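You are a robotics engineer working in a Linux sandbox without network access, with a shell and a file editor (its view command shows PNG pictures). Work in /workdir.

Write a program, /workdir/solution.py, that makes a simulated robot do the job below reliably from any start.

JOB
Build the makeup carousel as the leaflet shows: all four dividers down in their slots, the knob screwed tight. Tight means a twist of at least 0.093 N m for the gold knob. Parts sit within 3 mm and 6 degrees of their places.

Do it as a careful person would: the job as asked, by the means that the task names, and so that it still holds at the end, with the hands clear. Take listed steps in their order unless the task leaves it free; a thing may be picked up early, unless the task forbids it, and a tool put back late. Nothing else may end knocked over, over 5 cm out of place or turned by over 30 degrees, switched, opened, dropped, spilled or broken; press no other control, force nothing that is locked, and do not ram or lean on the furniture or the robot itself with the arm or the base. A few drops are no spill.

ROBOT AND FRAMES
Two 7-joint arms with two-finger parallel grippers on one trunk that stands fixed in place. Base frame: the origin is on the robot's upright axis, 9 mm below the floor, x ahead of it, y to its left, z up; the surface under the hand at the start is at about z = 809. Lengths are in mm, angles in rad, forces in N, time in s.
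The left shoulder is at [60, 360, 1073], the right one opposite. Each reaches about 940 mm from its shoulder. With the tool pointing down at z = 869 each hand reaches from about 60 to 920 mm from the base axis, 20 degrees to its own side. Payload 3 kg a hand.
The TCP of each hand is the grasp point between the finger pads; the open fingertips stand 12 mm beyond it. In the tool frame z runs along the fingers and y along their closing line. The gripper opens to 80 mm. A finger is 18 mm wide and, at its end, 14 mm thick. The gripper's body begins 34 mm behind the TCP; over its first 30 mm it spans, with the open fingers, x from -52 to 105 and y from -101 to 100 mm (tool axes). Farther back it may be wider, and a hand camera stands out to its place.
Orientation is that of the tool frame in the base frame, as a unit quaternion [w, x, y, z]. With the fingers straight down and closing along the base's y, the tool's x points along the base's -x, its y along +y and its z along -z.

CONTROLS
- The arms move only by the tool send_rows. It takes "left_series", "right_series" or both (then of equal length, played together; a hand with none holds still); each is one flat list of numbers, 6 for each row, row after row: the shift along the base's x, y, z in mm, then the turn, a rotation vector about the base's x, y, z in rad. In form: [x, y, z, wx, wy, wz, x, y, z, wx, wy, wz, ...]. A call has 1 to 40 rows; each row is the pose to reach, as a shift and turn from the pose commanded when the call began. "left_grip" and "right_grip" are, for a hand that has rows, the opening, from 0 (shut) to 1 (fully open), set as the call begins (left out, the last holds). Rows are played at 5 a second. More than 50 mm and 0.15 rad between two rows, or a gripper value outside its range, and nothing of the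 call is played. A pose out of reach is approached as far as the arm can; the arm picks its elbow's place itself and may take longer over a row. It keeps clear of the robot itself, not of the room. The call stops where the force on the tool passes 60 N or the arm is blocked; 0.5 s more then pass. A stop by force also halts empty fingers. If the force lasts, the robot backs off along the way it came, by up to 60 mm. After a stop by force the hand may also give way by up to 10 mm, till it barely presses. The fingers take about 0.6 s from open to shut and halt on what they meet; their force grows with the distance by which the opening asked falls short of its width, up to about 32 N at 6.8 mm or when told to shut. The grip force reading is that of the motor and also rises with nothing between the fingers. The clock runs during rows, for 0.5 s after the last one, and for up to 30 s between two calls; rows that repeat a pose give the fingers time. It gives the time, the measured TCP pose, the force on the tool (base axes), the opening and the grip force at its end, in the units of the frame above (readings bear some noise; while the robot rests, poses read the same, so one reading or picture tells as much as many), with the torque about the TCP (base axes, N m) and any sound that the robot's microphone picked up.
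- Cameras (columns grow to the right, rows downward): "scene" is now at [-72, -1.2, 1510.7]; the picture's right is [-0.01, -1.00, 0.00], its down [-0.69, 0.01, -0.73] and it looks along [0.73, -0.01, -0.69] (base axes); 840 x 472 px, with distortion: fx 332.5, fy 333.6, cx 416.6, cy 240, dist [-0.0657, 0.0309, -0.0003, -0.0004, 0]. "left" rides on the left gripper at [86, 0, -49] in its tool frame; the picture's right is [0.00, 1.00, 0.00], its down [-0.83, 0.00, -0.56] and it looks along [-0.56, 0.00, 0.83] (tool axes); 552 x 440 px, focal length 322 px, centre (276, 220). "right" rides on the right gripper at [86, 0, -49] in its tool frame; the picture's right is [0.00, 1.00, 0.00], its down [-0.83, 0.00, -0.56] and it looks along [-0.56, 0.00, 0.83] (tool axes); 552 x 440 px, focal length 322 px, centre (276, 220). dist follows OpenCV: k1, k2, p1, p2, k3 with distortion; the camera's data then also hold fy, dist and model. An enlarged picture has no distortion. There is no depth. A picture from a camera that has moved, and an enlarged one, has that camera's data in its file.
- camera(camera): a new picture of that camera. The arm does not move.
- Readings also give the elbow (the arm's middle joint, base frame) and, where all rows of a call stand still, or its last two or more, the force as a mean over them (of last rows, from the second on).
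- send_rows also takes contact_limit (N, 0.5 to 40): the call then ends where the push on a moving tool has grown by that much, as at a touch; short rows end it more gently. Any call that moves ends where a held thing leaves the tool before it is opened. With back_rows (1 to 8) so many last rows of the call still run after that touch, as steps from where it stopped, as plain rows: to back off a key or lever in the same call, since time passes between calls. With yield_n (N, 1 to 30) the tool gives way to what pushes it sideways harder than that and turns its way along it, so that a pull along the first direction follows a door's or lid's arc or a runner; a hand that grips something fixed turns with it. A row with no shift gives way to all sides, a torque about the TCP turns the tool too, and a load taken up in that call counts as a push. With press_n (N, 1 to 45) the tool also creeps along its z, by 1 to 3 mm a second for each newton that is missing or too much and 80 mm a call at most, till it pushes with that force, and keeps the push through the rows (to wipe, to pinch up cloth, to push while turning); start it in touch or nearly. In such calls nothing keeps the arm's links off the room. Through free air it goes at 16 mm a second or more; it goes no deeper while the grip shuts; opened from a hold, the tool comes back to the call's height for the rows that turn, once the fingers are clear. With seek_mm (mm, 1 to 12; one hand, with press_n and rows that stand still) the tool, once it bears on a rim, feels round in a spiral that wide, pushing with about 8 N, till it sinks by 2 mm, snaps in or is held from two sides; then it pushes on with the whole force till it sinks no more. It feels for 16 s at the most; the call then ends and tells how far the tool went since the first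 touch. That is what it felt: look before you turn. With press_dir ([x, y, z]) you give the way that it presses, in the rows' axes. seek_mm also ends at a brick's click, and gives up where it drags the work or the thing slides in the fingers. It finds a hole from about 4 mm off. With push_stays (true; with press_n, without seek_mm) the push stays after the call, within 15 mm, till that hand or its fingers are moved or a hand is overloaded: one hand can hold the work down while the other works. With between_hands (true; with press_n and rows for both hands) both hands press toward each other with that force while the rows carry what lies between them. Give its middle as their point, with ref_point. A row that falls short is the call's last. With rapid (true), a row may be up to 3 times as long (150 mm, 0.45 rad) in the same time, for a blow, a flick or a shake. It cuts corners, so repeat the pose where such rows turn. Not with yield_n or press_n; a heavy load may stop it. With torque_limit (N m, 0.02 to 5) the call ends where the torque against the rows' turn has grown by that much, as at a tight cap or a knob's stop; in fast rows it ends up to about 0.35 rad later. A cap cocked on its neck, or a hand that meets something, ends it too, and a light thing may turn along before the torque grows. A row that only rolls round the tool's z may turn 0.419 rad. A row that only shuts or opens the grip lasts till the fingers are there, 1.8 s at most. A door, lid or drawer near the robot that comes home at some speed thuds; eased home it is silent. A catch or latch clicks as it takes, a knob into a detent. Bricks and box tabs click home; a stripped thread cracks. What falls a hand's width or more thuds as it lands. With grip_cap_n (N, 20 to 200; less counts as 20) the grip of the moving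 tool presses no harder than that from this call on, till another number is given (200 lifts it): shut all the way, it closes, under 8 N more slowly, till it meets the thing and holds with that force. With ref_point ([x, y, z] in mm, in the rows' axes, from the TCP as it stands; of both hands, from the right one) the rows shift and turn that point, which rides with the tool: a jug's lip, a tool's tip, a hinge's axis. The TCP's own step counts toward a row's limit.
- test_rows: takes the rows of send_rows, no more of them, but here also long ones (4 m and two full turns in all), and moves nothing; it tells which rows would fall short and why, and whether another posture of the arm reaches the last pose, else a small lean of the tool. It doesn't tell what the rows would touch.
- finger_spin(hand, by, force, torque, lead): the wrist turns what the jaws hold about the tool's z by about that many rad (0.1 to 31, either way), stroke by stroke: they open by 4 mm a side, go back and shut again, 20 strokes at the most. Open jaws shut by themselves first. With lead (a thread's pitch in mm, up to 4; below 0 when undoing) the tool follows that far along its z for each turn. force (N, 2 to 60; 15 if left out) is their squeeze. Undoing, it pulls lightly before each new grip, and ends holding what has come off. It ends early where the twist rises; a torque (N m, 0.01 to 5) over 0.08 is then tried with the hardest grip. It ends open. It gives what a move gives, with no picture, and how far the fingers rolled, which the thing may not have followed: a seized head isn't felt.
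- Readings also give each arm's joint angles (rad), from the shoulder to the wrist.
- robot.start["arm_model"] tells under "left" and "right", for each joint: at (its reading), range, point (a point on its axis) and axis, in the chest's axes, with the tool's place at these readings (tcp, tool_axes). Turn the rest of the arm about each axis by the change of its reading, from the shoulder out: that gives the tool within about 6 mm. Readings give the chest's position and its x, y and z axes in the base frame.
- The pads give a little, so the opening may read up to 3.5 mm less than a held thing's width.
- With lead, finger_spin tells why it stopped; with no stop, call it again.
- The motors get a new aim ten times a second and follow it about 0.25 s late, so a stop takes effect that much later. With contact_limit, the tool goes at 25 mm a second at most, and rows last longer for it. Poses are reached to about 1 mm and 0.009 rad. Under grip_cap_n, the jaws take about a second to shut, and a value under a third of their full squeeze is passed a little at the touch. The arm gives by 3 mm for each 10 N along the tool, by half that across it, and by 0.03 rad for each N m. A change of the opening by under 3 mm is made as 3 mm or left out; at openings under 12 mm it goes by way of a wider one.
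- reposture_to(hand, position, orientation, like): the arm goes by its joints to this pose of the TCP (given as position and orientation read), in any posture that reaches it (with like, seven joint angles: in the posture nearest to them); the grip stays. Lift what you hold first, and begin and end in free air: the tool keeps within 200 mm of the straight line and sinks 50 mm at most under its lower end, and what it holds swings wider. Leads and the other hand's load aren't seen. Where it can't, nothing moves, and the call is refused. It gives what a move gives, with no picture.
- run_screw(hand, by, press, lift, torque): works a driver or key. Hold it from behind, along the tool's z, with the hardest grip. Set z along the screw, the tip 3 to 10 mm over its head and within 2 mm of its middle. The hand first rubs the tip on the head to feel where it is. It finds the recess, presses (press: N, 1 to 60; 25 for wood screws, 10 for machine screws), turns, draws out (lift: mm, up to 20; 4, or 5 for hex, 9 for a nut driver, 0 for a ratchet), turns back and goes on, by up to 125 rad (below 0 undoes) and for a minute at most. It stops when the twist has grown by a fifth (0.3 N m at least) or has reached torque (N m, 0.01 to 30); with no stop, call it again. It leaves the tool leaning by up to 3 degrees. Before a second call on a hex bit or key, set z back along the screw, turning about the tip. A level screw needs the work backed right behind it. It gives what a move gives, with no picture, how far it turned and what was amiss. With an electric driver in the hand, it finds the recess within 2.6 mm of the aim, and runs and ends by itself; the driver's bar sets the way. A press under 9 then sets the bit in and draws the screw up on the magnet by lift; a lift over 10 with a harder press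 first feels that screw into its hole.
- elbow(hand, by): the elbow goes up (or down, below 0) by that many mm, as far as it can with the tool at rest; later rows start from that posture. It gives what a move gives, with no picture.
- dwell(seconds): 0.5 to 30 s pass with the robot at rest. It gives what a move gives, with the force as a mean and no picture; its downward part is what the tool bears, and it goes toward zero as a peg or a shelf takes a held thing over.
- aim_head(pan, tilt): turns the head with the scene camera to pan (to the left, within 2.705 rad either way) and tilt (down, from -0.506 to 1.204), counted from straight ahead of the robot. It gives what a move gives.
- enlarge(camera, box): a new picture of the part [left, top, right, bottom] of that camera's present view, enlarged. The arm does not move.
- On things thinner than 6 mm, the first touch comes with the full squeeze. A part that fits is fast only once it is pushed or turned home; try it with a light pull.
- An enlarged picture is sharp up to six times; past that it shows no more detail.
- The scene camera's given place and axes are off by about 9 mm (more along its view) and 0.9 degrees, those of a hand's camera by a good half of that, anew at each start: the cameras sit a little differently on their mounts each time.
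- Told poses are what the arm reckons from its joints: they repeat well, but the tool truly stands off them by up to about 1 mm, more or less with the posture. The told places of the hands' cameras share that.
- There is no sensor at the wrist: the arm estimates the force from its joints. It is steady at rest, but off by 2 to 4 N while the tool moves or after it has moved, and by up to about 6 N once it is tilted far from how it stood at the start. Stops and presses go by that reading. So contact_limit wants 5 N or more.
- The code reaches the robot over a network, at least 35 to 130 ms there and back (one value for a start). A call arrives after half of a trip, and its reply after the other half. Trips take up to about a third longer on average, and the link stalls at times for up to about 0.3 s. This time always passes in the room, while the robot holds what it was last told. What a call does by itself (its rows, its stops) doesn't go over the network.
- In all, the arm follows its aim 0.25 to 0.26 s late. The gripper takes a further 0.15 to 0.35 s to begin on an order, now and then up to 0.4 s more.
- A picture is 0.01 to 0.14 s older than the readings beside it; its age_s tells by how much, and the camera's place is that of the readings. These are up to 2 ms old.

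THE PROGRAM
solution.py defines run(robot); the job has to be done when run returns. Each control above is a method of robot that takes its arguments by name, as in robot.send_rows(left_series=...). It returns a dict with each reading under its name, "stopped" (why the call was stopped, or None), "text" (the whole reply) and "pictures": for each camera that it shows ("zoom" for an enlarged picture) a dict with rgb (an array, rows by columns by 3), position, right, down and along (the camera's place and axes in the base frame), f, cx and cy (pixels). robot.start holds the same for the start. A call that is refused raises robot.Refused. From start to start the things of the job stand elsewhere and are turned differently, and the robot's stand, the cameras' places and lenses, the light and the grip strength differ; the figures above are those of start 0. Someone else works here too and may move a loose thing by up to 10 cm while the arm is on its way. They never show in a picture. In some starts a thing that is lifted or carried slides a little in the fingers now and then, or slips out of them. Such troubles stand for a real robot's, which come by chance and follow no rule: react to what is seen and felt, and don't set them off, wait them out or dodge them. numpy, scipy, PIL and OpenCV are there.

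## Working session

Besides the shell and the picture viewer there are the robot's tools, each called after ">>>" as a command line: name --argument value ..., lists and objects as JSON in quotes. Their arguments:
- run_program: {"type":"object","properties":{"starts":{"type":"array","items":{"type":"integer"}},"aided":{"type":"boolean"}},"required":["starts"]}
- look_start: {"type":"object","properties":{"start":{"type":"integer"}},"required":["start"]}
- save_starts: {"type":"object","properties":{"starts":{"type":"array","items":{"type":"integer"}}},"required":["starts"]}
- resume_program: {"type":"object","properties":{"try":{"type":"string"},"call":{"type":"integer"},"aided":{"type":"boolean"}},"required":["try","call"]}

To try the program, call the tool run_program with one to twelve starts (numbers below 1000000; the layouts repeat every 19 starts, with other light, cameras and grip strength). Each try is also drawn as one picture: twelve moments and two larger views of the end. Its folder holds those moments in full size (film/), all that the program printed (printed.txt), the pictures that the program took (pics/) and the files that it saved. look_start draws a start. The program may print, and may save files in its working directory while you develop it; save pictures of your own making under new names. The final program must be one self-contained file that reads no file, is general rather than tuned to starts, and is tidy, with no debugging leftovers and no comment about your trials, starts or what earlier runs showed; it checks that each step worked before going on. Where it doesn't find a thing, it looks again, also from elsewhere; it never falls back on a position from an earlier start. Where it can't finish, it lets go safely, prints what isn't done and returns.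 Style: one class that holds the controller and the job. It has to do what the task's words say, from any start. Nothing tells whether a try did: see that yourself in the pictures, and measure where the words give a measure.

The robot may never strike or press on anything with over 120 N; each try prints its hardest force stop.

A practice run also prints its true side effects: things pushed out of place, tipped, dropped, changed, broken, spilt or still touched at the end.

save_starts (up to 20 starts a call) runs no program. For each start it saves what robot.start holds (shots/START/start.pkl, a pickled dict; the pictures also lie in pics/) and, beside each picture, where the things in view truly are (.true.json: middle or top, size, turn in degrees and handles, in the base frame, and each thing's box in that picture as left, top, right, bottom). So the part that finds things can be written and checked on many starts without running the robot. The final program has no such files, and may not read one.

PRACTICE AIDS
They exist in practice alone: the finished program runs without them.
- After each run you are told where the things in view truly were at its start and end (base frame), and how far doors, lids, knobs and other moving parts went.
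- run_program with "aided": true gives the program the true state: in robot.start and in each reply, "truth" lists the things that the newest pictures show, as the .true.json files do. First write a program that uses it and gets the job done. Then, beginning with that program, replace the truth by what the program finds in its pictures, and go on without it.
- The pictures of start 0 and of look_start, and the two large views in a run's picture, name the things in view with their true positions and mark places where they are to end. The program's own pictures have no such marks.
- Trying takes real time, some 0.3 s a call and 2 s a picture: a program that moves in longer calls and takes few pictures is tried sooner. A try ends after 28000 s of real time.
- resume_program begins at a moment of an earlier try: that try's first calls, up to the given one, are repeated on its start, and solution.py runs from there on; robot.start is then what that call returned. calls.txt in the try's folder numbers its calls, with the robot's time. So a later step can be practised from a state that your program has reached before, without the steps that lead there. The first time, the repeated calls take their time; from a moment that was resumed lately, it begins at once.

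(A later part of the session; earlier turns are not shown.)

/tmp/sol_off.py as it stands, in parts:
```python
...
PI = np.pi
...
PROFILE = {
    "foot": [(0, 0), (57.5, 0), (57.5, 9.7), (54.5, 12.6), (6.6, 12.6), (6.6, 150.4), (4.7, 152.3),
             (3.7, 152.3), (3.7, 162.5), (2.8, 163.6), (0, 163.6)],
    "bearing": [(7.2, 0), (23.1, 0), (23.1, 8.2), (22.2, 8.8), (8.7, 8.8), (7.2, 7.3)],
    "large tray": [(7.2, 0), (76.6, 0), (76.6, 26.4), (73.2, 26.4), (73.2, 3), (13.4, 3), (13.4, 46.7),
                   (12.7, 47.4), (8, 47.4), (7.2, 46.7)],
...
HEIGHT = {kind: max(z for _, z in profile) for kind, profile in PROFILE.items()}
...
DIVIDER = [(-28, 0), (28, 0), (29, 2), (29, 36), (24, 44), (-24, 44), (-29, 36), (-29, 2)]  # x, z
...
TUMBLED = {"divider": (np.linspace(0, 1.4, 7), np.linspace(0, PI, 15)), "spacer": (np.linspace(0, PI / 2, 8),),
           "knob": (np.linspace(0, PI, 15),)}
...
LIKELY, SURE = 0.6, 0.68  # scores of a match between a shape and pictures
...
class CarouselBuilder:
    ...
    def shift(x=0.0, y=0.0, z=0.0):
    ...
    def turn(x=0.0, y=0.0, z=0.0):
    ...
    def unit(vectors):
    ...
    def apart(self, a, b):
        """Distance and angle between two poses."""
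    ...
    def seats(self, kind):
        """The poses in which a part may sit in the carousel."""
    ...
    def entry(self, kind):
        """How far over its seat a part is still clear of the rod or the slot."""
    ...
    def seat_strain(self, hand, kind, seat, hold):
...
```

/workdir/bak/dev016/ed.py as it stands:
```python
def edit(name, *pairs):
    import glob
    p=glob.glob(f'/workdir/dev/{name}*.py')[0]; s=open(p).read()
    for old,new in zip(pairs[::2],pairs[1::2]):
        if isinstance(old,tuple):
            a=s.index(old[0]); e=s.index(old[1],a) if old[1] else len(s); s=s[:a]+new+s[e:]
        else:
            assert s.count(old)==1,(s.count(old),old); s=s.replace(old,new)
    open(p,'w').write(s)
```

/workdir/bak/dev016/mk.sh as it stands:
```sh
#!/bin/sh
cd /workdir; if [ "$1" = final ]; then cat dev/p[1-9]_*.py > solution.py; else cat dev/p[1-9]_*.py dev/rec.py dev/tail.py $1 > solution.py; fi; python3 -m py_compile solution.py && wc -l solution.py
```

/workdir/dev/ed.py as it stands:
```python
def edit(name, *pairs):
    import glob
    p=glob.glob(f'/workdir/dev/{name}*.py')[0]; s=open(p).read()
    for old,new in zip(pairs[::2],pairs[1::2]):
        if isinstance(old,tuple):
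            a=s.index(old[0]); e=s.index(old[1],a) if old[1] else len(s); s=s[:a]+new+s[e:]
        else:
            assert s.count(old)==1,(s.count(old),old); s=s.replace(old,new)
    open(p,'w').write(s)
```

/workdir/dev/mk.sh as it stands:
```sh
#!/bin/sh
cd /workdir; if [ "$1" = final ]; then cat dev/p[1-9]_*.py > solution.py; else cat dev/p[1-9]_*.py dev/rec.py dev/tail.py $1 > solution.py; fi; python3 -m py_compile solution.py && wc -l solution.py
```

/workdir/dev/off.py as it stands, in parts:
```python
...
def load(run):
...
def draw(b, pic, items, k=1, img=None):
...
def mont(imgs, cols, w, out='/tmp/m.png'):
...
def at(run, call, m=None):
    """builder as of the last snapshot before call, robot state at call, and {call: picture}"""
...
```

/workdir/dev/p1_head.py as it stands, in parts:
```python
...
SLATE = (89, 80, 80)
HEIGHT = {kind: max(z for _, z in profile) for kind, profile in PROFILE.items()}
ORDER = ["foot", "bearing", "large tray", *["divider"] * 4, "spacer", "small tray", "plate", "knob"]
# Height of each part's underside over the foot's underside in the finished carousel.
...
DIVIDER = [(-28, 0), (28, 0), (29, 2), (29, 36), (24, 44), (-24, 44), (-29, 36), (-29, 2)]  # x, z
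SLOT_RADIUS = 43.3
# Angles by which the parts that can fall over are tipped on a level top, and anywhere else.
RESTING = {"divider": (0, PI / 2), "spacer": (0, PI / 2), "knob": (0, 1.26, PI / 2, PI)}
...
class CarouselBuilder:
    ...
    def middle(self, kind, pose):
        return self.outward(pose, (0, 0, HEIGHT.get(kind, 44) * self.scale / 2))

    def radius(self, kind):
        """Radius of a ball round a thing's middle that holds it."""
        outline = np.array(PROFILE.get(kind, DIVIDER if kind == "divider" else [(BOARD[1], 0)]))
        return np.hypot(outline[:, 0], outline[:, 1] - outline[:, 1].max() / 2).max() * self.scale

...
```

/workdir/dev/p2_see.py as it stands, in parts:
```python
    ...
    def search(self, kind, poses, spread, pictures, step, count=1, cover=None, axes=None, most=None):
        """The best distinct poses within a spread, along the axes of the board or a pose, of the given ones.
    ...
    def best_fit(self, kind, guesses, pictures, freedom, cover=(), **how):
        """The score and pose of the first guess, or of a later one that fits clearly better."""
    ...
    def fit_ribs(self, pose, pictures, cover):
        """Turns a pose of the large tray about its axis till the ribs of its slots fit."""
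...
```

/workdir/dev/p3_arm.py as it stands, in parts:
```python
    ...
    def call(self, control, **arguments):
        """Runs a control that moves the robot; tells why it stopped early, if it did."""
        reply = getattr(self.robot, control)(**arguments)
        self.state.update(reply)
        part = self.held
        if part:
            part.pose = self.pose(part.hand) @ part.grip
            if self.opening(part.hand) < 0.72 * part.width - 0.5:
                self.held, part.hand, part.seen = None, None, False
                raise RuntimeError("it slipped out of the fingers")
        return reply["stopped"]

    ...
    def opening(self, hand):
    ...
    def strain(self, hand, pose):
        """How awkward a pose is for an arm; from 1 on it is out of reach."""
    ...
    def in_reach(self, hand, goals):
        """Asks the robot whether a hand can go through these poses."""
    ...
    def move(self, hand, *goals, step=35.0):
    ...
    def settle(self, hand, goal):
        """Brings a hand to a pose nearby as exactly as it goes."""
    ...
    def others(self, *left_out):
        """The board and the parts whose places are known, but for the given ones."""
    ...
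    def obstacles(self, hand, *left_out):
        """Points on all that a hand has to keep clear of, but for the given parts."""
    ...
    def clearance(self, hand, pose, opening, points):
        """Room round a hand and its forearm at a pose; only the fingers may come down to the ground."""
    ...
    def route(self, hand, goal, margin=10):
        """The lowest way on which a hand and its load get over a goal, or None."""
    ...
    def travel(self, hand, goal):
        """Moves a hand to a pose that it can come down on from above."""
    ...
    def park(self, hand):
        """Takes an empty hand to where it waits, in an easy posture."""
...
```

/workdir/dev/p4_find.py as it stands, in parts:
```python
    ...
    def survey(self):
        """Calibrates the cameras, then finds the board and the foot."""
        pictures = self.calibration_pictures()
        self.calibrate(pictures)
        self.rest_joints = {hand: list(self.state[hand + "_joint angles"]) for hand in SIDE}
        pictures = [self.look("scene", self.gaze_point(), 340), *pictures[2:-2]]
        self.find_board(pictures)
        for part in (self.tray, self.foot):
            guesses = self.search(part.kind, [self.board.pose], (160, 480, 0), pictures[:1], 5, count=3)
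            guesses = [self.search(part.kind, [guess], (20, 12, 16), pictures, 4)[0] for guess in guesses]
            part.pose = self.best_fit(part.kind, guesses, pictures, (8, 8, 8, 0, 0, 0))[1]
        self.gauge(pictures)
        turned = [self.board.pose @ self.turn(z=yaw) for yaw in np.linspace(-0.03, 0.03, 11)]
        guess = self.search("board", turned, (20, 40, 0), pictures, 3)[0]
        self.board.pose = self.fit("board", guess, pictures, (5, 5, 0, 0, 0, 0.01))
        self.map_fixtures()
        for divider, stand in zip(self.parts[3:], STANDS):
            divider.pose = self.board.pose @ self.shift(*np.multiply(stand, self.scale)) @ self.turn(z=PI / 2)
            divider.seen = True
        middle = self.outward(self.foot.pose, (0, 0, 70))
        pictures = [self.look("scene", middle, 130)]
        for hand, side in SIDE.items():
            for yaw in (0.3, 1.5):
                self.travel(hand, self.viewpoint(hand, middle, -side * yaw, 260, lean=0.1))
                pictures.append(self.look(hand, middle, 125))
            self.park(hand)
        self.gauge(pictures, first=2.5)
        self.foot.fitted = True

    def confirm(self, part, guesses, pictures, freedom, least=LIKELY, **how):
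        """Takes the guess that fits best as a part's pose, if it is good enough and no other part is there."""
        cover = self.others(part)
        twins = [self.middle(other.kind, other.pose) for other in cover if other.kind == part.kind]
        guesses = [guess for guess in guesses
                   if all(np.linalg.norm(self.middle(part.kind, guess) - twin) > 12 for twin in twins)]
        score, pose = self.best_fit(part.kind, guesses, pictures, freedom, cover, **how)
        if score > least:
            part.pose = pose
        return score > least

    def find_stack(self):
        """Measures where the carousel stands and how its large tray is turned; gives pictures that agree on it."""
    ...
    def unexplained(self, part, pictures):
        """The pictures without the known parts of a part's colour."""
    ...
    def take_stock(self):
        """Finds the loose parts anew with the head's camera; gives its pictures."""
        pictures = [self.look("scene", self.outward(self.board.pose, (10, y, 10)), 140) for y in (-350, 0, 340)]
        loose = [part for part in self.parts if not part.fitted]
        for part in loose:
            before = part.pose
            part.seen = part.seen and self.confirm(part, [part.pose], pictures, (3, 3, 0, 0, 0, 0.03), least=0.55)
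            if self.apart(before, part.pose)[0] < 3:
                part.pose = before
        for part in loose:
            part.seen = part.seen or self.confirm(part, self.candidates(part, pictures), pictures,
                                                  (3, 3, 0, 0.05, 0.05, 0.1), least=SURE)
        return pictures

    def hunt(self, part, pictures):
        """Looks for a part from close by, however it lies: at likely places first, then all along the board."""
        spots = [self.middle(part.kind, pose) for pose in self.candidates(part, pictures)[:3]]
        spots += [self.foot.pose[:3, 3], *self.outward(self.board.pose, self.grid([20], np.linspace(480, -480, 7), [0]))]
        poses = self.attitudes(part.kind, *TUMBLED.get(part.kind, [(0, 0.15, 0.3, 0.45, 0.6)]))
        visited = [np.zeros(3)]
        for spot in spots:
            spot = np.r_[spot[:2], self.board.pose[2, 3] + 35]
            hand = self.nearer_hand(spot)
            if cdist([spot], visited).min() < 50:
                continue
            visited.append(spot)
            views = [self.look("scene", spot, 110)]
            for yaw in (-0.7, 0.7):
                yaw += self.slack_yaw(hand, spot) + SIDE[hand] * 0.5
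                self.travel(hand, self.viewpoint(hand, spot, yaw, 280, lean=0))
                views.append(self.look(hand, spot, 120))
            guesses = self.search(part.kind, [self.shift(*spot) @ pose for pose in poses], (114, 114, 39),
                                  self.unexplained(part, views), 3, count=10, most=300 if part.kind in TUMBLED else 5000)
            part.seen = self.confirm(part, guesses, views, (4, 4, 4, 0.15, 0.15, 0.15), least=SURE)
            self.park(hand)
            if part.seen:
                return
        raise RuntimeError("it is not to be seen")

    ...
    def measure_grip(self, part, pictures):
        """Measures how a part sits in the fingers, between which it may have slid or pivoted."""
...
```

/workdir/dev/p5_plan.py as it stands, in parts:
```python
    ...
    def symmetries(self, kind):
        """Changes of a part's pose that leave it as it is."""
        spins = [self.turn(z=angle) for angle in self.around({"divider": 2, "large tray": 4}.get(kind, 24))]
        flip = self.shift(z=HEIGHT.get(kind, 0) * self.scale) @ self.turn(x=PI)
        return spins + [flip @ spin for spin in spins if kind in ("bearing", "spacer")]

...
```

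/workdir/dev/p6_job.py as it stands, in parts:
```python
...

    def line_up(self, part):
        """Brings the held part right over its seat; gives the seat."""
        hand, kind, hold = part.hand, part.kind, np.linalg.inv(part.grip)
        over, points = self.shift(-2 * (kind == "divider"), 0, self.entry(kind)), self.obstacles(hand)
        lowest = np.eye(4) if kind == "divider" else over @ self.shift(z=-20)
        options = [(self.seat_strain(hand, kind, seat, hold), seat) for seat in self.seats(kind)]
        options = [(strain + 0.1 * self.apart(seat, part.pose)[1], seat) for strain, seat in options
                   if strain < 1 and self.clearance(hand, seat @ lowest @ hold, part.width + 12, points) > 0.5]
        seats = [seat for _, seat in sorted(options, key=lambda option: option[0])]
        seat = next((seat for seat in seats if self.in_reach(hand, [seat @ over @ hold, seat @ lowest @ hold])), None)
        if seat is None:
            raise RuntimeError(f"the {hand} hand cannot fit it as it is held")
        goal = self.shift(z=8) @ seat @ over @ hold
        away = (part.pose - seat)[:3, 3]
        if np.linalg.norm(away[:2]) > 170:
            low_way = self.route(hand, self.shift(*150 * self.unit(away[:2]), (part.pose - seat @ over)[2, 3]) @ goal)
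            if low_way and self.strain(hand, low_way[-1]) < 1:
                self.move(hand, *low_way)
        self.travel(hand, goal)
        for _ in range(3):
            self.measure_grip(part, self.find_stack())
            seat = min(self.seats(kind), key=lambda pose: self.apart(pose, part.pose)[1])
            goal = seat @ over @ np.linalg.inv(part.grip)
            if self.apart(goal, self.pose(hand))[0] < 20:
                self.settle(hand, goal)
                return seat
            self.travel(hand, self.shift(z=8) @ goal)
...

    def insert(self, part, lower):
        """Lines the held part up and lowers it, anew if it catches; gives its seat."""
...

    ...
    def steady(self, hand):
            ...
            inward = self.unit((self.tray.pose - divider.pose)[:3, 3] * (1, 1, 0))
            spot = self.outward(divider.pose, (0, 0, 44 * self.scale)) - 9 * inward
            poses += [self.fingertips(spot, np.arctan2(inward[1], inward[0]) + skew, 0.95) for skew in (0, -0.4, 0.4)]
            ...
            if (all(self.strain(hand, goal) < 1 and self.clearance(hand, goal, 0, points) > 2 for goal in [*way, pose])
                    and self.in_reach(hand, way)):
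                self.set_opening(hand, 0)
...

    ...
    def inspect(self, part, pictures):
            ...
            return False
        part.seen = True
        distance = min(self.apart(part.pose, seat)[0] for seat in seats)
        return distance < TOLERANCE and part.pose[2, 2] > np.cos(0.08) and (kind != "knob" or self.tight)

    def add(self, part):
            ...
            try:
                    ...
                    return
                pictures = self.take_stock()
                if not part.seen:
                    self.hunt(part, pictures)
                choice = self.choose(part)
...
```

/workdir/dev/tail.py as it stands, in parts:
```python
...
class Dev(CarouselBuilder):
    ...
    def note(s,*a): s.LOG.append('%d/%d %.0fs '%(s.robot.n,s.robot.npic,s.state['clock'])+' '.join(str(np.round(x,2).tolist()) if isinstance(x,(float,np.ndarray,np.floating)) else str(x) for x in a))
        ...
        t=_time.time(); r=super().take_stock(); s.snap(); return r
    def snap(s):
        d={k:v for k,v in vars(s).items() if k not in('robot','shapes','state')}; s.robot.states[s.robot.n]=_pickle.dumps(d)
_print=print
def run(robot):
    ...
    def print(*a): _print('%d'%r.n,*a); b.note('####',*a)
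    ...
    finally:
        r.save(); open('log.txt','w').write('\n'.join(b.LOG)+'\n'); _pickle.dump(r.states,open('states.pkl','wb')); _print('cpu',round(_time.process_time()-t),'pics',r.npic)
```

>>> run_program --starts '[5,7,8,10]' --aided true

```text
start 5: the program ran to its end; ended at 871 s after 359 calls; force stops 0; side effects: none; picture: runs/017_start5/film.png
truly, at the start (base frame, mm): carousel foot middle [690.0, 50.0, 900.0], turned -84.0 degrees; steel bearing middle [792.0, -262.0, 821.0], turned 94.0 degrees; large carousel tray middle [618.0, 217.0, 841.0], turned 111.0 degrees; gold spacer middle [699.0, -292.0, 837.0], turned -168.0 degrees; small carousel tray middle [738.0, -131.0, 831.0], turned -84.0 degrees; pink lipstick plate middle [756.0, -382.0, 823.0], turned -84.0 degrees; pink divider middle [583.0, 381.0, 839.0], turned -84.0 degrees; pink divider middle [629.0, 386.0, 839.0], turned -84.0 degrees; pink divider middle [676.0, 391.0, 839.0], turned -84.0 degrees; pink divider middle [722.0, 395.0, 839.0], turned -84.0 degrees; gold knob middle [610.0, -342.0, 833.0], turned 33.0 degrees; carousel work board middle [676.0, 48.0, 819.0], turned -84.0 degrees; dabber dish middle [880.0, -217.0, 899.0], slid to -0.0 (shut 0.0, open 4.0); spare toothbrush head middle [813.0, 334.0, 847.0], turned -84.0 degrees; spare toothbrush head middle [810.0, 364.0, 847.0], turned -84.0 degrees; polish remover dabber middle [880.0, -217.0, 851.0], turned -84.0 degrees
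truly, at the end (base frame, mm): carousel foot middle [689.0, 51.0, 900.0], turned -89.0 degrees; large carousel tray middle [689.0, 50.0, 864.0], turned -105.0 degrees; gold spacer middle [689.0, 50.0, 908.0], turned -149.0 degrees; small carousel tray middle [689.0, 50.0, 941.0], turned -75.0 degrees; pink lipstick plate middle [689.0, 50.0, 962.0], turned -68.0 degrees; pink divider middle [678.0, 9.0, 866.0], turned 75.0 degrees; pink divider middle [731.0, 39.0, 866.0], turned 165.0 degrees; pink divider middle [701.0, 92.0, 866.0], turned -105.0 degrees; pink divider middle [647.0, 61.0, 866.0], turned -15.0 degrees; gold knob middle [689.0, 51.0, 987.0], turned 156.0 degrees
truly, parts that move: dabber dish slides from 0 (shut) to 4 (open) mm: -0 at the start, -0 to -0 on the way, -0 at the end; nail care drawer slides from 0 (shut) to 425 (open) mm: 0 at the start, 0 to 0 on the way, 0 at the end; makeup drawer slides from 0 (shut) to 425 (open) mm: 0 at the start, 0 to 0 on the way, 0 at the end
343    !! 343 ['left hand out of reach, approached as far as the arm can: row 7 (row 7: the arm would meet the other arm; short by 4.0 mm and 0.0 rad)']
359 The carousel is built and its knob is tight.
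cpu 150 pics 133

start 7: the program ran to its end; ended at 985 s after 553 calls; force stops 0; side effects: none; picture: runs/017_start7/film.png
truly, at the start (base frame, mm): carousel foot middle [735.0, -119.0, 885.0], turned -107.0 degrees; steel bearing middle [643.0, -263.0, 809.0], turned -157.0 degrees; large carousel tray middle [697.0, 84.0, 828.0], turned 10.0 degrees; gold spacer middle [700.0, -552.0, 816.0], turned -90.0 degrees; small carousel tray middle [742.0, -294.0, 818.0], turned -93.0 degrees; pink lipstick plate middle [698.0, -455.0, 812.0], turned -11.0 degrees; pink divider middle [670.0, 224.0, 826.0], turned -93.0 degrees; pink divider middle [716.0, 222.0, 826.0], turned -93.0 degrees; pink divider middle [761.0, 219.0, 826.0], turned -93.0 degrees; pink divider middle [807.0, 217.0, 826.0], turned -93.0 degrees; gold knob middle [611.0, -191.0, 819.0], turned -106.0 degrees; carousel work board middle [709.0, -111.0, 806.0], turned -93.0 degrees; spare toothbrush head middle [902.0, 157.0, 835.0], turned -93.0 degrees; spare toothbrush head middle [900.0, 127.0, 835.0], turned -93.0 degrees
truly, at the end (base frame, mm): carousel foot middle [736.0, -120.0, 885.0], turned -117.0 degrees; large carousel tray middle [736.0, -120.0, 850.0], turned 110.0 degrees; gold spacer middle [736.0, -120.0, 893.0], turned -58.0 degrees; small carousel tray middle [736.0, -120.0, 925.0], turned -101.0 degrees; pink lipstick plate middle [736.0, -120.0, 946.0], turned -14.0 degrees; pink divider middle [775.0, -105.0, 852.0], turned -159.0 degrees; pink divider middle [751.0, -160.0, 852.0], turned 110.0 degrees; pink divider middle [696.0, -135.0, 852.0], turned 20.0 degrees; pink divider middle [721.0, -79.0, 852.0], turned -69.0 degrees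; gold knob middle [736.0, -120.0, 970.0], turned -29.0 degrees
truly, parts that move: dabber dish slides from 0 (shut) to 4 (open) mm: -0 at the start, -0 to -0 on the way, -0 at the end; nail care drawer slides from 0 (shut) to 425 (open) mm: 58.6 at the start, 58.6 to 58.6 on the way, 58.6 at the end; makeup drawer slides from 0 (shut) to 425 (open) mm: 0 at the start, 0 to 0 on the way, 0 at the end
36 bearing: there is less room round it than it seemed
125    !! 125 ['left hand out of reach, approached as far as the arm can: row 12 (row 12: the arm is stretched; short by 5.0 mm and 0.07 rad)']
125 divider: the left hand did not get there: out of reach
143 divider: it is no longer where it was
553 The carousel is built and its knob is tight.
cpu 209 pics 171

start 8: the program ran to its end; ended at 943 s after 442 calls; force stops 0; side effects: none; picture: runs/017_start8/film.png
truly, at the start (base frame, mm): carousel foot middle [730.0, 40.0, 890.0], turned -84.0 degrees; steel bearing middle [620.0, -9.0, 811.0], turned 57.0 degrees; large carousel tray middle [692.0, 234.0, 831.0], turned -149.0 degrees; gold spacer middle [678.0, -357.0, 826.0], turned 83.0 degrees; small carousel tray middle [703.0, -162.0, 820.0], turned -170.0 degrees; pink lipstick plate middle [764.0, -305.0, 815.0], turned 14.0 degrees; pink divider middle [623.0, 371.0, 829.0], turned -84.0 degrees; pink divider middle [670.0, 376.0, 829.0], turned -84.0 degrees; pink divider middle [716.0, 381.0, 829.0], turned -84.0 degrees; pink divider middle [763.0, 385.0, 829.0], turned -84.0 degrees; gold knob middle [752.0, -61.0, 822.0], turned -85.0 degrees; dabber dish middle [921.0, -216.0, 889.0], slid to -0.0 (shut 0.0, open 4.0); polish remover dabber middle [921.0, -216.0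, 840.0], turned -85.0 degrees; carousel work board middle [715.0, 38.0, 809.0], turned -84.0 degrees; gel pot lid middle [931.0, -326.0, 826.0], turned -85.0 degrees; spare toothbrush head middle [857.0, 366.0, 837.0], turned -85.0 degrees
truly, at the end (base frame, mm): carousel foot middle [731.0, 44.0, 890.0], turned -94.0 degrees; large carousel tray middle [731.0, 45.0, 853.0], turned -10.0 degrees; gold spacer middle [731.0, 45.0, 897.0], turned 138.0 degrees; small carousel tray middle [731.0, 45.0, 930.0], turned -174.0 degrees; pink lipstick plate middle [731.0, 45.0, 952.0], turned 54.0 degrees; pink divider middle [724.0, 3.0, 855.0], turned 80.0 degrees; pink divider middle [774.0, 37.0, 855.0], turned 171.0 degrees; pink divider middle [738.0, 88.0, 855.0], turned -100.0 degrees; pink divider middle [689.0, 52.0, 855.0], turned -10.0 degrees; gold knob middle [731.0, 44.0, 977.0], turned -49.0 degrees
truly, parts that move: dabber dish slides from 0 (shut) to 4 (open) mm: -0 at the start, -0 to -0 on the way, -0 at the end; nail care drawer slides from 0 (shut) to 425 (open) mm: 0 at the start, 0 to 0 on the way, 0 at the end; face powder lid turns from 0 (shut) to 120 (open) degrees: -0 at the start, -0 to -0 on the way, -0 at the end; makeup drawer slides from 0 (shut) to 425 (open) mm: 42.1 at the start, 42.1 to 42.1 on the way, 42.1 at the end
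131 divider: it slipped out of the fingers
162 divider: it does not sit well in the fingers
163 divider: it slipped out of the fingers
243 divider: it slipped out of the fingers
373 knob: the other hand cannot take it as it is held
442 The carousel is built and its knob is tight.
cpu 198 pics 161

start 10: the program ran to its end; ended at 567 s after 215 calls; force stops 0; side effects: none; picture: runs/017_start10/film.png
truly, at the start (base frame, mm): carousel foot middle [597.0, -83.0, 898.0], turned -91.0 degrees; steel bearing middle [504.0, -211.0, 819.0], turned 21.0 degrees; large carousel tray middle [577.0, 124.0, 839.0], turned 175.0 degrees; gold spacer middle [472.0, -419.0, 835.0], turned 111.0 degrees; small carousel tray middle [624.0, -269.0, 829.0], turned -91.0 degrees; pink lipstick plate middle [646.0, -404.0, 823.0], turned 14.0 degrees; pink divider middle [527.0, 259.0, 837.0], turned -91.0 degrees; pink divider middle [574.0, 259.0, 837.0], turned -91.0 degrees; pink divider middle [621.0, 258.0, 837.0], turned -91.0 degrees; pink divider middle [668.0, 258.0, 837.0], turned -91.0 degrees; gold knob middle [646.0, -602.0, 823.0], turned -59.0 degrees; dabber dish middle [756.0, -369.0, 897.0], slid to -0.0 (shut 0.0, open 4.0); spare toothbrush head middle [751.0, 186.0, 845.0], turned -91.0 degrees; spare toothbrush head middle [751.0, 216.0, 845.0], turned -91.0 degrees; polish remover dabber middle [756.0, -369.0, 849.0], turned -91.0 degrees; tweezers middle [762.0, 291.0, 810.0], turned -11.0 degrees
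truly, at the end (base frame, mm): carousel foot middle [597.0, -83.0, 898.0], turned -91.0 degrees; large carousel tray middle [598.0, -82.0, 862.0], turned 160.0 degrees; gold spacer middle [472.0, -419.0, 835.0], turned 111.0 degrees; small carousel tray middle [624.0, -269.0, 829.0], turned -91.0 degrees; pink lipstick plate middle [646.0, -404.0, 823.0], turned 14.0 degrees; pink divider middle [555.0, 234.0, 828.0], turned -91.0 degrees; pink divider middle [576.0, 259.0, 837.0], turned -91.0 degrees; pink divider middle [621.0, 258.0, 837.0], turned -91.0 degrees; pink divider middle [668.0, 258.0, 837.0], turned -91.0 degrees; gold knob middle [646.0, -602.0, 823.0], turned -59.0 degrees; dabber dish middle [756.0, -369.0, 897.0], slid to -0.0 (shut 0.0, open 4.0)
truly, parts that move: dabber dish slides from 0 (shut) to 4 (open) mm: -0 at the start, -0 to -0 on the way, -0 at the end; nail care drawer slides from 0 (shut) to 425 (open) mm: 0 at the start, 0 to 0 on the way, 0 at the end; makeup drawer slides from 0 (shut) to 425 (open) mm: 36.9 at the start, 36.9 to 36.9 on the way, 36.9 at the end
95 divider: it slipped out of the fingers
108 divider: it is no longer where it was
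121 divider: it is no longer where it was
134 divider: it is no longer where it was
147 divider: it is no longer where it was
160 divider: it is no longer where it was
173 divider: it is no longer where it was
186 divider: it is no longer where it was
199 divider: it is no longer where it was
212 divider: it is no longer where it was
212 Stopped: the divider could not be fitted. Not done: divider, divider, divider, divider, spacer, small tray, plate, knob.
cpu 298 pics 103
```

```bash
cd /workdir/dev; echo == 10; grep "^\(9[0-9]\|1[01][0-9]\)/" ../runs/017_start10/log.txt | grep -v "inspect\|find_stack"| cut -c1-130; echo == 8;  grep "^1[3-7][0-9]/" ../runs/017_start8/log.txt | grep -v "inspect\|find_stack\|repost" | cut -c1-130; python tr.py 017_start8 divider 129 165 | cut -c1-170; echo == 7; grep "^\(3[0-9]\|1[2-5][0-9]\)/" ../runs/017_start7/log.txt | grep -v "inspect\|find_stack\|repost" | cut -c1-130; python - <<'E'
from off import *
m,b,P=at('017_start10',108); K=sorted(P); p=b.parts[3]; print([t for t in b.truth if 'divider' in t['name']][0])
ims=[draw(b,P[K[-2]],[(q.kind,q.pose) for q in b.parts[3:4]],2)[150:750,400:1200], draw(b,P[K[-1]],[(p.kind,p.pose)])]
m,b,P=at('017_start8',162,m); K=sorted(P); ims+=[P[K[-3]].rgb[:,150:750],P[K[-1]].rgb]
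mont(ims,4,450)
E
```

```text
== 10
91/40 175s   feel short 0.8 [1.1, 1.8, 1.0] 
95/40 180s #### divider: it slipped out of the fingers
104/46 186s   confirm take_stock divider False 0.5 3 
104/46 186s   confirm take_stock divider False 0.57 3 
105/46 186s choose divider left final False cost 1.25 open 66.08 [558.8, 235.93, 827.34, -0.0, -0.01, 0.14] cpu 18.49
108/47 221s   confirm sight divider False 0.52 1 
108/47 221s #### divider: it is no longer where it was
117/53 228s   confirm take_stock divider False 0.56 3 
118/53 228s choose divider left final False cost 2.5 open 66.08 [556.87, 235.67, 829.02, 0.04, -0.25, 0.14] cpu 16.93
== 8
131/53 236s #### divider: it slipped out of the fingers
142/59 244s choose divider left final False cost 1.52 open 60.73 [654.33, 297.91, 820.76, 0.22, 0.14, -1.05] cpu 6.92
145/60 263s   confirm sight divider True 0.93 1 err [0.8, -0.4, 0.1] tilt 90/90
147/60 267s   feel short 0.63 [1.6, 0.5, 2.1] 
159/60 278s    send_rows stopped in row 23 (left hand): the held thing left the tool; the commanded pose is now the measured one
162/63 278s   confirm measure_grip divider False 0.12 3 
162/63 278s #### divider: it does not sit well in the fingers
163/63 280s #### divider: it slipped out of the fingers
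174/69 289s choose divider left final True cost 0.03 open 18.6 [624.78, 168.47, 849.01, -0.2, 0.21, -2.39] cpu 4.79
177/70 308s   confirm sight divider True 0.76 1 err [-4.9, -4.1, -4.7] tilt 2/180
179/70 312s   feel short 0.49 [1.0, 0.8, 0.6] 
129 send_rows {} [('l', [668.0, 392.0, 877.0], 1.9)] [([669.0, 375.0, 857.0], -84.0, 0)]
131 send_rows {} [('l', [665.0, 300.0, 881.0], 0.0)] [([647.0, 309.0, 808.0], -61.0, 90)]
149 send_rows {} [('l', [654.0, 297.0, 848.0], 43.4)] [([647.0, 310.0, 835.0], -61.0, 90)]
159 send_rows {} [('l', [665.0, 230.0, 951.0], 33.3)] [([610.0, 155.0, 829.0], -135.0, 180)]
== 7
33/19 50s choose bearing right final True cost 0.12 open 61.97 [640.77, -261.3, 820.2, -0.39, -0.59, 2.56] cpu 19.37
36/20 88s   confirm sight bearing True 0.96 1 err [-0.5, 0.8, -1.0] tilt 0/0
36/20 88s #### bearing: there is less room round it than it seemed
124/56 224s   confirm measure_grip divider True 0.76 3 err [0.1, -0.3, 0.7] tilt 0/0
124/56 224s   grip [-9.1, -0.08, 22.37] d [-0.38, -0.14, -0.51] [0.39, 0.05, -0.1] 2.1
125/56 224s ####    !! 125 ['left hand out of reach, approached as far as the arm can: row 12 (row 12: the arm is stretched; short
125/56 232s #### divider: the left hand did not get there: out of reach
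127/56 240s   feel short 3.83 [0.1, -1.0, 2.1] STOP
139/62 250s   confirm take_stock divider False 0.06 3 
140/62 250s choose divider left final False cost 0.77 open 59.78 [667.43, 16.41, 816.44, -0.0, 0.0, -0.53] cpu 6.93
143/63 270s   confirm sight divider False 0.12 1 
143/63 270s #### divider: it is no longer where it was
153/69 278s choose NONE divider [45.98, 92.76, 1.36] [-0.0, 1.0, 0.0] err [1.2, 0.1, -0.0] tilt 90/90
157/69 302s   feel short 3.75 [1.2, -0.6, -0.3] STOP
{'name': 'pink divider', 'centre': [555.0, 234.0, 828.0], 'size': [59.0, 3.0, 45.0], 'yaw': -91.0, 'tilt': 56, 'foot_top_z': [814.0, 842.0]}
```

View /tmp/m.png

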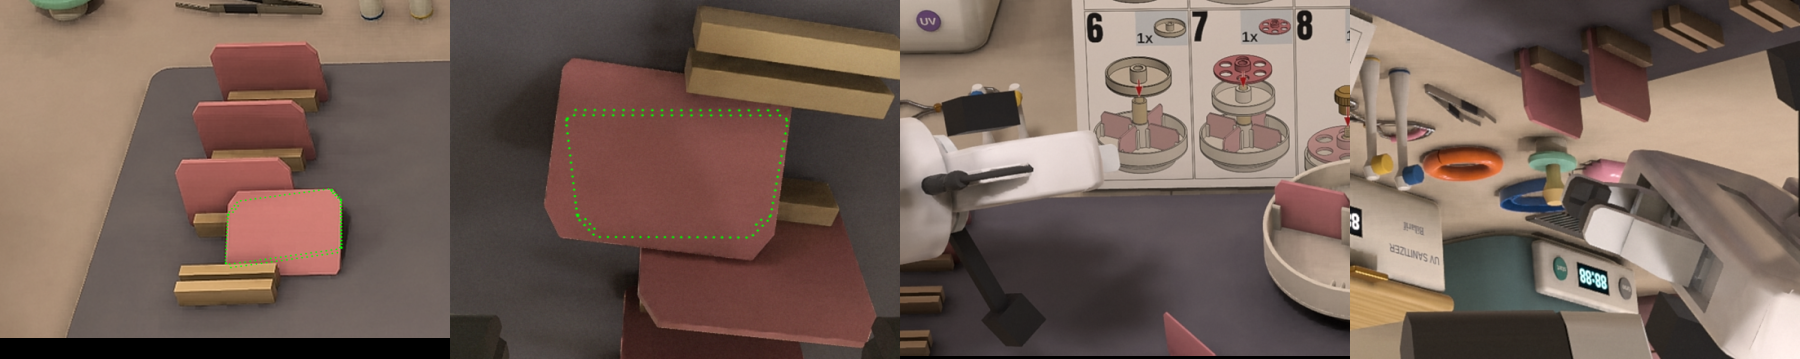

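```bash
cd /workdir/dev; cat > fin.py <<'E'
"""fin.py RUN...: end state from the truth of aided runs"""
import pickle,sys,numpy as np,glob
for d in sorted(sum([glob.glob(f'/workdir/runs/{a}*') for a in sys.argv[1:]],[])):
    log=pickle.load(open(d+'/log.pkl','rb')); T=[r['truth'] for n,k,r in log if r.get('truth')][-4:]
    T=max(T,key=lambda T:sum('divider' in t['name'] for t in T))
    print(d[-12:],[(t['name'].split()[-1][:3],t['tilt']) for t in T if any(w in t['name'] for w in('divider','tray','plate','knob','spacer')) and t['tilt']>1], sum('divider' in t['name'] for t in T))
E
python fin.py 016 017; python cl.py 017_start5 338 349 both | cut -c1-420; python - <<'E'
import pickle
log=pickle.load(open('/workdir/runs/017_start5/log.pkl','rb')); r=log[343][2]
for k in r:
    if 'joint' in k or 'elbow' in k or 'orient' in k: print(k,r[k])
E
ls ../runs/017_start5/film | tr '\n' ' '; ls ../runs/017_start5/pics/*.png | tail -7
```

```text
s/016_start0 [] 4
s/016_start2 [] 4
s/016_start3 [] 4
s/016_start4 [] 4
/017_start10 [('div', 56), ('div', 7), ('kno', 180)] 4
s/017_start5 [] 4
s/017_start7 [] 4
s/017_start8 [('div', 180)] 4
338 820.0 send_rows {'right_series': (2, [-0.17, -0.22, 0.24, 0.01, 0.01, -0.0])} [('l', [409.9, 377.5, 1134.8], 80.1, [1.9, -0.9, 0.6]), ('r', [690.8, 49.9, 996.8], 46.2, [-0.5, -0.8, -0.8])] 
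340 822.0 send_rows {'left_series': (1, [0.0, 0.0, 0.0, 0.0, 0.0, 0.0]), 'left_grip': 0.0} [('l', [409.9, 377.5, 1134.8], 0.0, [2.0, -1.0, 0.6]), ('r', [690.8, 49.9, 997.0], 46.2, [-0.5, -0.8, -0.9])] 
341 825.6 send_rows {'left_series': (15, [267.22, -167.24, -149.47, -0.41, -0.19, -0.46])} [('l', [677.1, 210.7, 985.0], 0.0, [2.0, 0.2, 2.4]), ('r', [690.6, 50.0, 997.0], 46.2, [-0.6, -1.2, -1.3])] 
342 828.7 send_rows {'left_series': (12, [21.47, -103.98, -75.29, 0.0, 0.0, -0.0])} [('l', [698.8, 106.6, 910.0], 0.0, [1.4, 1.0, 2.8]), ('r', [690.6, 49.9, 997.1], 46.2, [-1.1, -1.4, -1.5])] 
343 830.7 send_rows {'left_series': (9, [-0.23, 0.12, -11.29, 0.0, 0.0, -0.0]), 'contact_limit': 6} [('l', [698.6, 106.7, 904.1], 0.0, [1.4, 0.7, 1.5]), ('r', [690.6, 49.9, 997.1], 46.2, [-1.3, -1.5, -1.5])] ['left hand out of reach, approached as far as the arm can: row 7 (row 7: the arm would meet the other arm; short by 4.0 mm and 0.0 rad)']
344 834.0 send_rows {'left_series': (5, [0.0, 0.0, 0.0, 0.0, 0.0, 0.0]), 'press_n': 10, 'press_dir': [0, 0, -1], 'push_stays': True} [('l', [698.9, 106.5, 901.5], 0.0, [1.0, -0.4, 9.9]), ('r', [690.5, 49.8, 997.2], 46.2, [-0.4, -1.6, -0.4])] 
347 848.0 finger_spin {'hand': 'right', 'by': 3, 'force': 30, 'torque': 0.15, 'lead': 1.25} [('l', [699.5, 106.7, 901.0], 0.0, [0.9, -0.4, 9.8]), ('r', [689.7, 49.7, 996.8], 45.9, [-0.6, -1.3, -1.6])] ['fingers rolled: 0.035', 'strokes: 2', 'stopped: the twist at the wrist rose to the torque asked for']
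348 852.2 send_rows {'left_series': (18, [-22.38, 103.56, 84.33, -0.0, 0.0, -0.0])} [('l', [676.0, 210.6, 981.3], 0.0, [1.7, 0.4, 2.5]), ('r', [689.7, 50.0, 996.7], 45.9, [-0.8, -2.0, -0.5])] 
349 853.6 send_rows {'left_series': (4, [0.04, 0.01, 30.0, 0.0, 0.0, 0.0])} [('l', [676.0, 210.1, 1011.8], 0.0, [1.5, 0.1, 0.9]), ('r', [689.7, 49.9, 996.7], 45.9, [-0.8, -2.0, -0.5])] 
left_orientation [0.354, 0.563, 0.689, -0.287]
left_joint angles [0.698, 0.635, -0.545, 1.843, 1.614, 1.065, -2.211]
left_elbow [274.1, 235.9, 1286.1]
right_orientation [-0.001, -0.177, 0.984, 0.0]
right_joint angles [0.497, 0.745, 0.12, 1.159, -0.086, 1.244, 0.258]
right_elbow [295.9, -220.1, 1250.0]
left joints allow a turn about the tool's z of [0.175, -4.189]
00_0s.png 01_31s.png 02_81s.png 03_106s.png 04_137s.png 05_179s.png 06_249s.png 07_315s.png 08_393s.png 09_490s.png 10_707s.png 11_871s.png ../runs/017_start5/pics/381_zoom.png
../runs/017_start5/pics/382_zoom.png
../runs/017_start5/pics/390_zoom.png
../runs/017_start5/pics/391_zoom.png
../runs/017_start5/pics/403_zoom.png
../runs/017_start5/pics/404_zoom.png
../runs/017_start5/pics/405_zoom.png
```

```bash
cd /workdir/dev; python - <<'E'
from ed import edit
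edit('p3','''            if self.opening(part.hand) < 0.72 * part.width - 0.5:''',
'''            if "left the tool" in (reply["stopped"] or "") or self.opening(part.hand) < 0.72 * part.width - 0.5:''')
edit('p4','''        score, pose = self.best_fit(part.kind, guesses, pictures, freedom, cover, **how)
''','''        score, pose = self.best_fit(part.kind, guesses, pictures, freedom, cover, **how)
        if part.kind == "divider" and score > least - 0.2:
            score, pose = self.best_fit(part.kind, [pose, pose @ self.flip(part.kind)], pictures, freedom, cover, **how)
''','(3, 3, 0, 0, 0, 0.03), least=0.55)','(3, 3, 0, 0, 0, 0.03), least=0.43)',
('''            guesses = self.search(part.kind, [self.shift(*spot) @ pose''','''            self.park(hand)
            if part.seen'''),'''            for sought in self.parts:
                if sought.kind == part.kind and not sought.seen and (sought is part or part.seen):
                    guesses = self.search(part.kind, [self.shift(*spot) @ pose for pose in poses], (114, 114, 39),
                                          self.unexplained(sought, views), 3, count=10,
                                          most=300 if part.kind in TUMBLED else 5000)
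                    sought.seen = self.confirm(sought, guesses, views, (4, 4, 4, 0.15, 0.15, 0.15), least=SURE)
''','''        visited = [np.zeros(3)]
''','''        part.seen, visited = False, [np.zeros(3)]
''')
edit('p5','''        flip = self.shift(z=HEIGHT.get(kind, 0) * self.scale) @ self.turn(x=PI)
        return spins + [flip @ spin for''','''        return spins + [self.flip(kind) @ spin for''')
edit('p1','''    def radius(self, kind):''','''    def flip(self, kind):
        """The change of pose that stands a part on its head."""
        return self.shift(z=HEIGHT[kind] * self.scale) @ self.turn(x=PI)

    def radius(self, kind):''','''HEIGHT = {kind: max(z for _, z in profile) for kind, profile in PROFILE.items()}
''','','''SLOT_RADIUS = 43.3
''','''HEIGHT = {kind: max(z for _, z in outline) for kind, outline in {**PROFILE, "divider": DIVIDER}.items()}
SLOT_RADIUS = 43.3
''','HEIGHT.get(kind, 44)','HEIGHT.get(kind, 0)')
edit('p6',('    def line_up(self, part):','    def insert('),'''    def best_seat(self, part, over):
        """The seat that the hand with a part reaches most easily."""
        hand, kind, hold, points = part.hand, part.kind, np.linalg.inv(part.grip), self.obstacles(part.hand)
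        lowest = np.eye(4) if kind == "divider" else over @ self.shift(z=-20)
        for seat in sorted(self.seats(kind), key=lambda seat: self.seat_strain(hand, kind, seat, hold)
                           + 0.15 * self.apart(seat, part.pose)[1]):
            if (self.seat_strain(hand, kind, seat, hold) < 1
                    and self.clearance(hand, seat @ lowest @ hold, part.width + 12, points) > 0.5
                    and self.in_reach(hand, [self.shift(z=8) @ seat @ over @ hold, seat @ lowest @ hold])):
                return seat
        raise RuntimeError(f"the {hand} hand cannot fit it as it is held")

    def line_up(self, part):
        """Brings the held part right over its seat; gives the seat."""
        hand, over = part.hand, self.shift(-2 * (part.kind == "divider"), 0, self.entry(part.kind))
        for _ in range(4):
            seat = self.best_seat(part, over)
            goal, away = self.shift(z=8) @ seat @ over @ np.linalg.inv(part.grip), (part.pose - seat @ over)[:3, 3]
            if np.linalg.norm(away[:2]) > 170:
                low_way = self.route(hand, self.shift(*150 * self.unit(away[:2]), away[2]) @ goal)
                if low_way and self.strain(hand, low_way[-1]) < 1:
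                    self.move(hand, *low_way)
            self.travel(hand, goal)
            self.measure_grip(part, self.find_stack())
            seat = min(self.seats(part.kind), key=lambda pose: self.apart(pose, part.pose)[1])
            goal = seat @ over @ np.linalg.inv(part.grip)
            if np.all(np.less(self.apart(goal, self.pose(hand)), (18, 0.15))):
                self.settle(hand, goal)
                return seat
        raise RuntimeError("it cannot be lined up")

''','''        part.seen = True
        distance = min(''','''        part.seen = True
        if part is self.tray:
            part.pose = self.fit_ribs(part.pose, pictures, self.others(part))
        distance = min(''','''                pictures = self.take_stock()
                if not part.seen:
''','''                lost = part.tried and not part.seen
                pictures = self.take_stock()
                if lost or not part.seen:
''','''and self.in_reach(hand, way)):''','''and self.in_reach(hand, [*way, pose])):''',
'(0, 0, 44 * self.scale)','(0, 0, HEIGHT["divider"] * self.scale)')
edit('tail','''    def snap(s):''','''    def hunt(s,part,p):
        t=_time.process_time(); s.snap(); super().hunt(part,p); s.note('hunted cpu',_time.process_time()-t); s.snap()
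    def snap(s):''',"""_print('cpu',""","""T=max([x[2]['truth'] for x in r.log if x[2].get('truth')][-4:] or [[]],key=len); _print([(t['name'],t['tilt']) for t in T if t['name'] in _N and t['tilt']>2],'cpu',""")
E
./mk.sh
```

```text
1597 solution.py
```

>>> run_program --starts '[10,8,16]' --aided true

```text
start 10: the program ran to its end; ended at 1611 s after 1723 calls; force stops 0; side effects: none; picture: runs/018_start10/film.png
truly, at the start (base frame, mm): carousel foot middle [597.0, -83.0, 898.0], turned -91.0 degrees; steel bearing middle [504.0, -211.0, 819.0], turned 21.0 degrees; large carousel tray middle [577.0, 124.0, 839.0], turned 175.0 degrees; gold spacer middle [472.0, -419.0, 835.0], turned 111.0 degrees; small carousel tray middle [624.0, -269.0, 829.0], turned -91.0 degrees; pink lipstick plate middle [646.0, -404.0, 823.0], turned 14.0 degrees; pink divider middle [527.0, 259.0, 837.0], turned -91.0 degrees; pink divider middle [574.0, 259.0, 837.0], turned -91.0 degrees; pink divider middle [621.0, 258.0, 837.0], turned -91.0 degrees; pink divider middle [668.0, 258.0, 837.0], turned -91.0 degrees; gold knob middle [646.0, -602.0, 823.0], turned -59.0 degrees; dabber dish middle [756.0, -369.0, 897.0], slid to -0.0 (shut 0.0, open 4.0); spare toothbrush head middle [751.0, 186.0, 845.0], turned -91.0 degrees; spare toothbrush head middle [751.0, 216.0, 845.0], turned -91.0 degrees; polish remover dabber middle [756.0, -369.0, 849.0], turned -91.0 degrees; tweezers middle [762.0, 291.0, 810.0], turned -11.0 degrees
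truly, at the end (base frame, mm): carousel foot middle [598.0, -83.0, 898.0], turned -91.0 degrees; large carousel tray middle [598.0, -84.0, 862.0], turned -138.0 degrees; gold spacer middle [598.0, -83.0, 906.0], turned 156.0 degrees; small carousel tray middle [598.0, -84.0, 939.0], turned -91.0 degrees; pink lipstick plate middle [598.0, -84.0, 960.0], turned 12.0 degrees; pink divider middle [568.0, -50.0, 864.0], turned -48.0 degrees; pink divider middle [627.0, -116.0, 864.0], turned 132.0 degrees; pink divider middle [566.0, -113.0, 864.0], turned 42.0 degrees; pink divider middle [630.0, -55.0, 864.0], turned -138.0 degrees; gold knob middle [598.0, -83.0, 985.0], turned 105.0 degrees; dabber dish middle [756.0, -369.0, 897.0], slid to -0.0 (shut 0.0, open 4.0)
truly, parts that move: dabber dish slides from 0 (shut) to 4 (open) mm: -0 at the start, -0 to -0 on the way, -0 at the end; nail care drawer slides from 0 (shut) to 425 (open) mm: 0 at the start, 0 to 0 on the way, 0 at the end; makeup drawer slides from 0 (shut) to 425 (open) mm: 36.9 at the start, 36.9 to 36.9 on the way, 36.9 at the end
127 divider: it slipped out of the fingers
255    !! 255 ['heard: thud']
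255 divider: it slipped out of the fingers
673    !! 673 ['left hand out of reach, approached as far as the arm can: row 2 (row 2: joint 1 at its end (1 is at the shoulder); short by 3.0 mm and 0.0 rad)']
675    !! 675 ['left hand out of reach, approached as far as the arm can: row 1 (row 1: joint 1 at its end (1 is at the shoulder); short by 5.0 mm and 0.0 rad)']
675 knob: the hands are in each other's way
864 knob: the other hand cannot take it as it is held
1057 knob: the other hand cannot take it as it is held
1238 knob: the other hand cannot take it as it is held
1384 knob: the other hand cannot take it as it is held
1401 knob: it is no longer where it was
1591 knob: the other hand cannot take it as it is held
1723 The carousel is built and its knob is tight.
[] cpu 512 pics 223

start 8: the program ran to its end; ended at 48 s after 29 calls; force stops 0; side effects: none; picture: runs/018_start8/film.png
truly, at the start (base frame, mm): carousel foot middle [730.0, 40.0, 890.0], turned -84.0 degrees; steel bearing middle [620.0, -9.0, 811.0], turned 57.0 degrees; large carousel tray middle [692.0, 234.0, 831.0], turned -149.0 degrees; gold spacer middle [678.0, -357.0, 826.0], turned 83.0 degrees; small carousel tray middle [703.0, -162.0, 820.0], turned -170.0 degrees; pink lipstick plate middle [764.0, -305.0, 815.0], turned 14.0 degrees; pink divider middle [623.0, 371.0, 829.0], turned -84.0 degrees; pink divider middle [670.0, 376.0, 829.0], turned -84.0 degrees; pink divider middle [716.0, 381.0, 829.0], turned -84.0 degrees; pink divider middle [763.0, 385.0, 829.0], turned -84.0 degrees; gold knob middle [752.0, -61.0, 822.0], turned -85.0 degrees; dabber dish middle [921.0, -216.0, 889.0], slid to -0.0 (shut 0.0, open 4.0); polish remover dabber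 middle [921.0, -216.0, 840.0], turned -85.0 degrees; carousel work board middle [715.0, 38.0, 809.0], turned -84.0 degrees; gel pot lid middle [931.0, -326.0, 826.0], turned -85.0 degrees; spare toothbrush head middle [857.0, 366.0, 837.0], turned -85.0 degrees
truly, at the end (base frame, mm): carousel foot middle [693.0, 89.0, 890.0], turned -84.0 degrees; steel bearing middle [620.0, -9.0, 811.0], turned 57.0 degrees; large carousel tray middle [692.0, 234.0, 831.0], turned -149.0 degrees; gold spacer middle [678.0, -357.0, 826.0], turned 83.0 degrees; small carousel tray middle [703.0, -162.0, 820.0], turned -170.0 degrees; pink lipstick plate middle [764.0, -305.0, 815.0], turned 14.0 degrees; pink divider middle [623.0, 371.0, 829.0], turned -84.0 degrees; pink divider middle [670.0, 376.0, 829.0], turned -84.0 degrees; pink divider middle [716.0, 381.0, 829.0], turned -84.0 degrees; pink divider middle [763.0, 385.0, 829.0], turned -84.0 degrees; gold knob middle [752.0, -61.0, 822.0], turned -85.0 degrees
truly, parts that move: dabber dish slides from 0 (shut) to 4 (open) mm: -0 at the start, -0 to -0 on the way, -0 at the end; nail care drawer slides from 0 (shut) to 425 (open) mm: 0 at the start, 0 to 0 on the way, 0 at the end
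29 Stopped: the foot is not to be seen. Not done: foot, bearing, large tray, divider, divider, divider, divider, spacer, small tray, plate, knob.
[] cpu 11 pics 16

start 16: the program ran to its end; ended at 881 s after 400 calls; force stops 0; side effects: none; picture: runs/018_start16/film.png
truly, at the start (base frame, mm): carousel foot middle [724.0, 69.0, 894.0], turned -87.0 degrees; steel bearing middle [724.0, -55.0, 817.0], turned 172.0 degrees; large carousel tray middle [665.0, 252.0, 837.0], turned -124.0 degrees; gold spacer middle [692.0, -280.0, 832.0], turned 82.0 degrees; small carousel tray middle [718.0, -181.0, 826.0], turned 99.0 degrees; pink lipstick plate middle [803.0, -339.0, 820.0], turned 109.0 degrees; pink divider middle [638.0, 401.0, 835.0], turned -87.0 degrees; pink divider middle [683.0, 403.0, 835.0], turned -87.0 degrees; pink divider middle [729.0, 405.0, 835.0], turned -87.0 degrees; pink divider middle [775.0, 407.0, 835.0], turned -87.0 degrees; gold knob middle [626.0, -230.0, 828.0], turned -109.0 degrees; spare toothbrush head middle [862.0, 375.0, 843.0], turned -87.0 degrees; spare toothbrush head middle [864.0, 346.0, 843.0], turned -87.0 degrees; tweezers middle [869.0, 451.0, 808.0], turned -7.0 degrees
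truly, at the end (base frame, mm): carousel foot middle [724.0, 70.0, 894.0], turned -94.0 degrees; large carousel tray middle [724.0, 71.0, 859.0], turned 111.0 degrees; gold spacer middle [724.0, 70.0, 902.0], turned 163.0 degrees; small carousel tray middle [724.0, 71.0, 934.0], turned 134.0 degrees; pink lipstick plate middle [724.0, 71.0, 955.0], turned 134.0 degrees; pink divider middle [764.0, 86.0, 860.0], turned -159.0 degrees; pink divider middle [739.0, 31.0, 860.0], turned 111.0 degrees; pink divider middle [685.0, 56.0, 860.0], turned 21.0 degrees; pink divider middle [708.0, 110.0, 860.0], turned -69.0 degrees; gold knob middle [724.0, 70.0, 980.0], turned -73.0 degrees
truly, parts that move: dabber dish slides from 0 (shut) to 4 (open) mm: -0 at the start, -0 to -0 on the way, -0 at the end; nail care drawer slides from 0 (shut) to 425 (open) mm: 49.5 at the start, 49.5 to 49.5 on the way, 49.5 at the end; makeup drawer slides from 0 (shut) to 425 (open) mm: 0 at the start, 0 to 0 on the way, 0 at the end
246 small tray: there is less room round it than it seemed
332 knob: the right hand cannot fit it as it is held
400 The carousel is built and its knob is tight.
[] cpu 154 pics 147
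```

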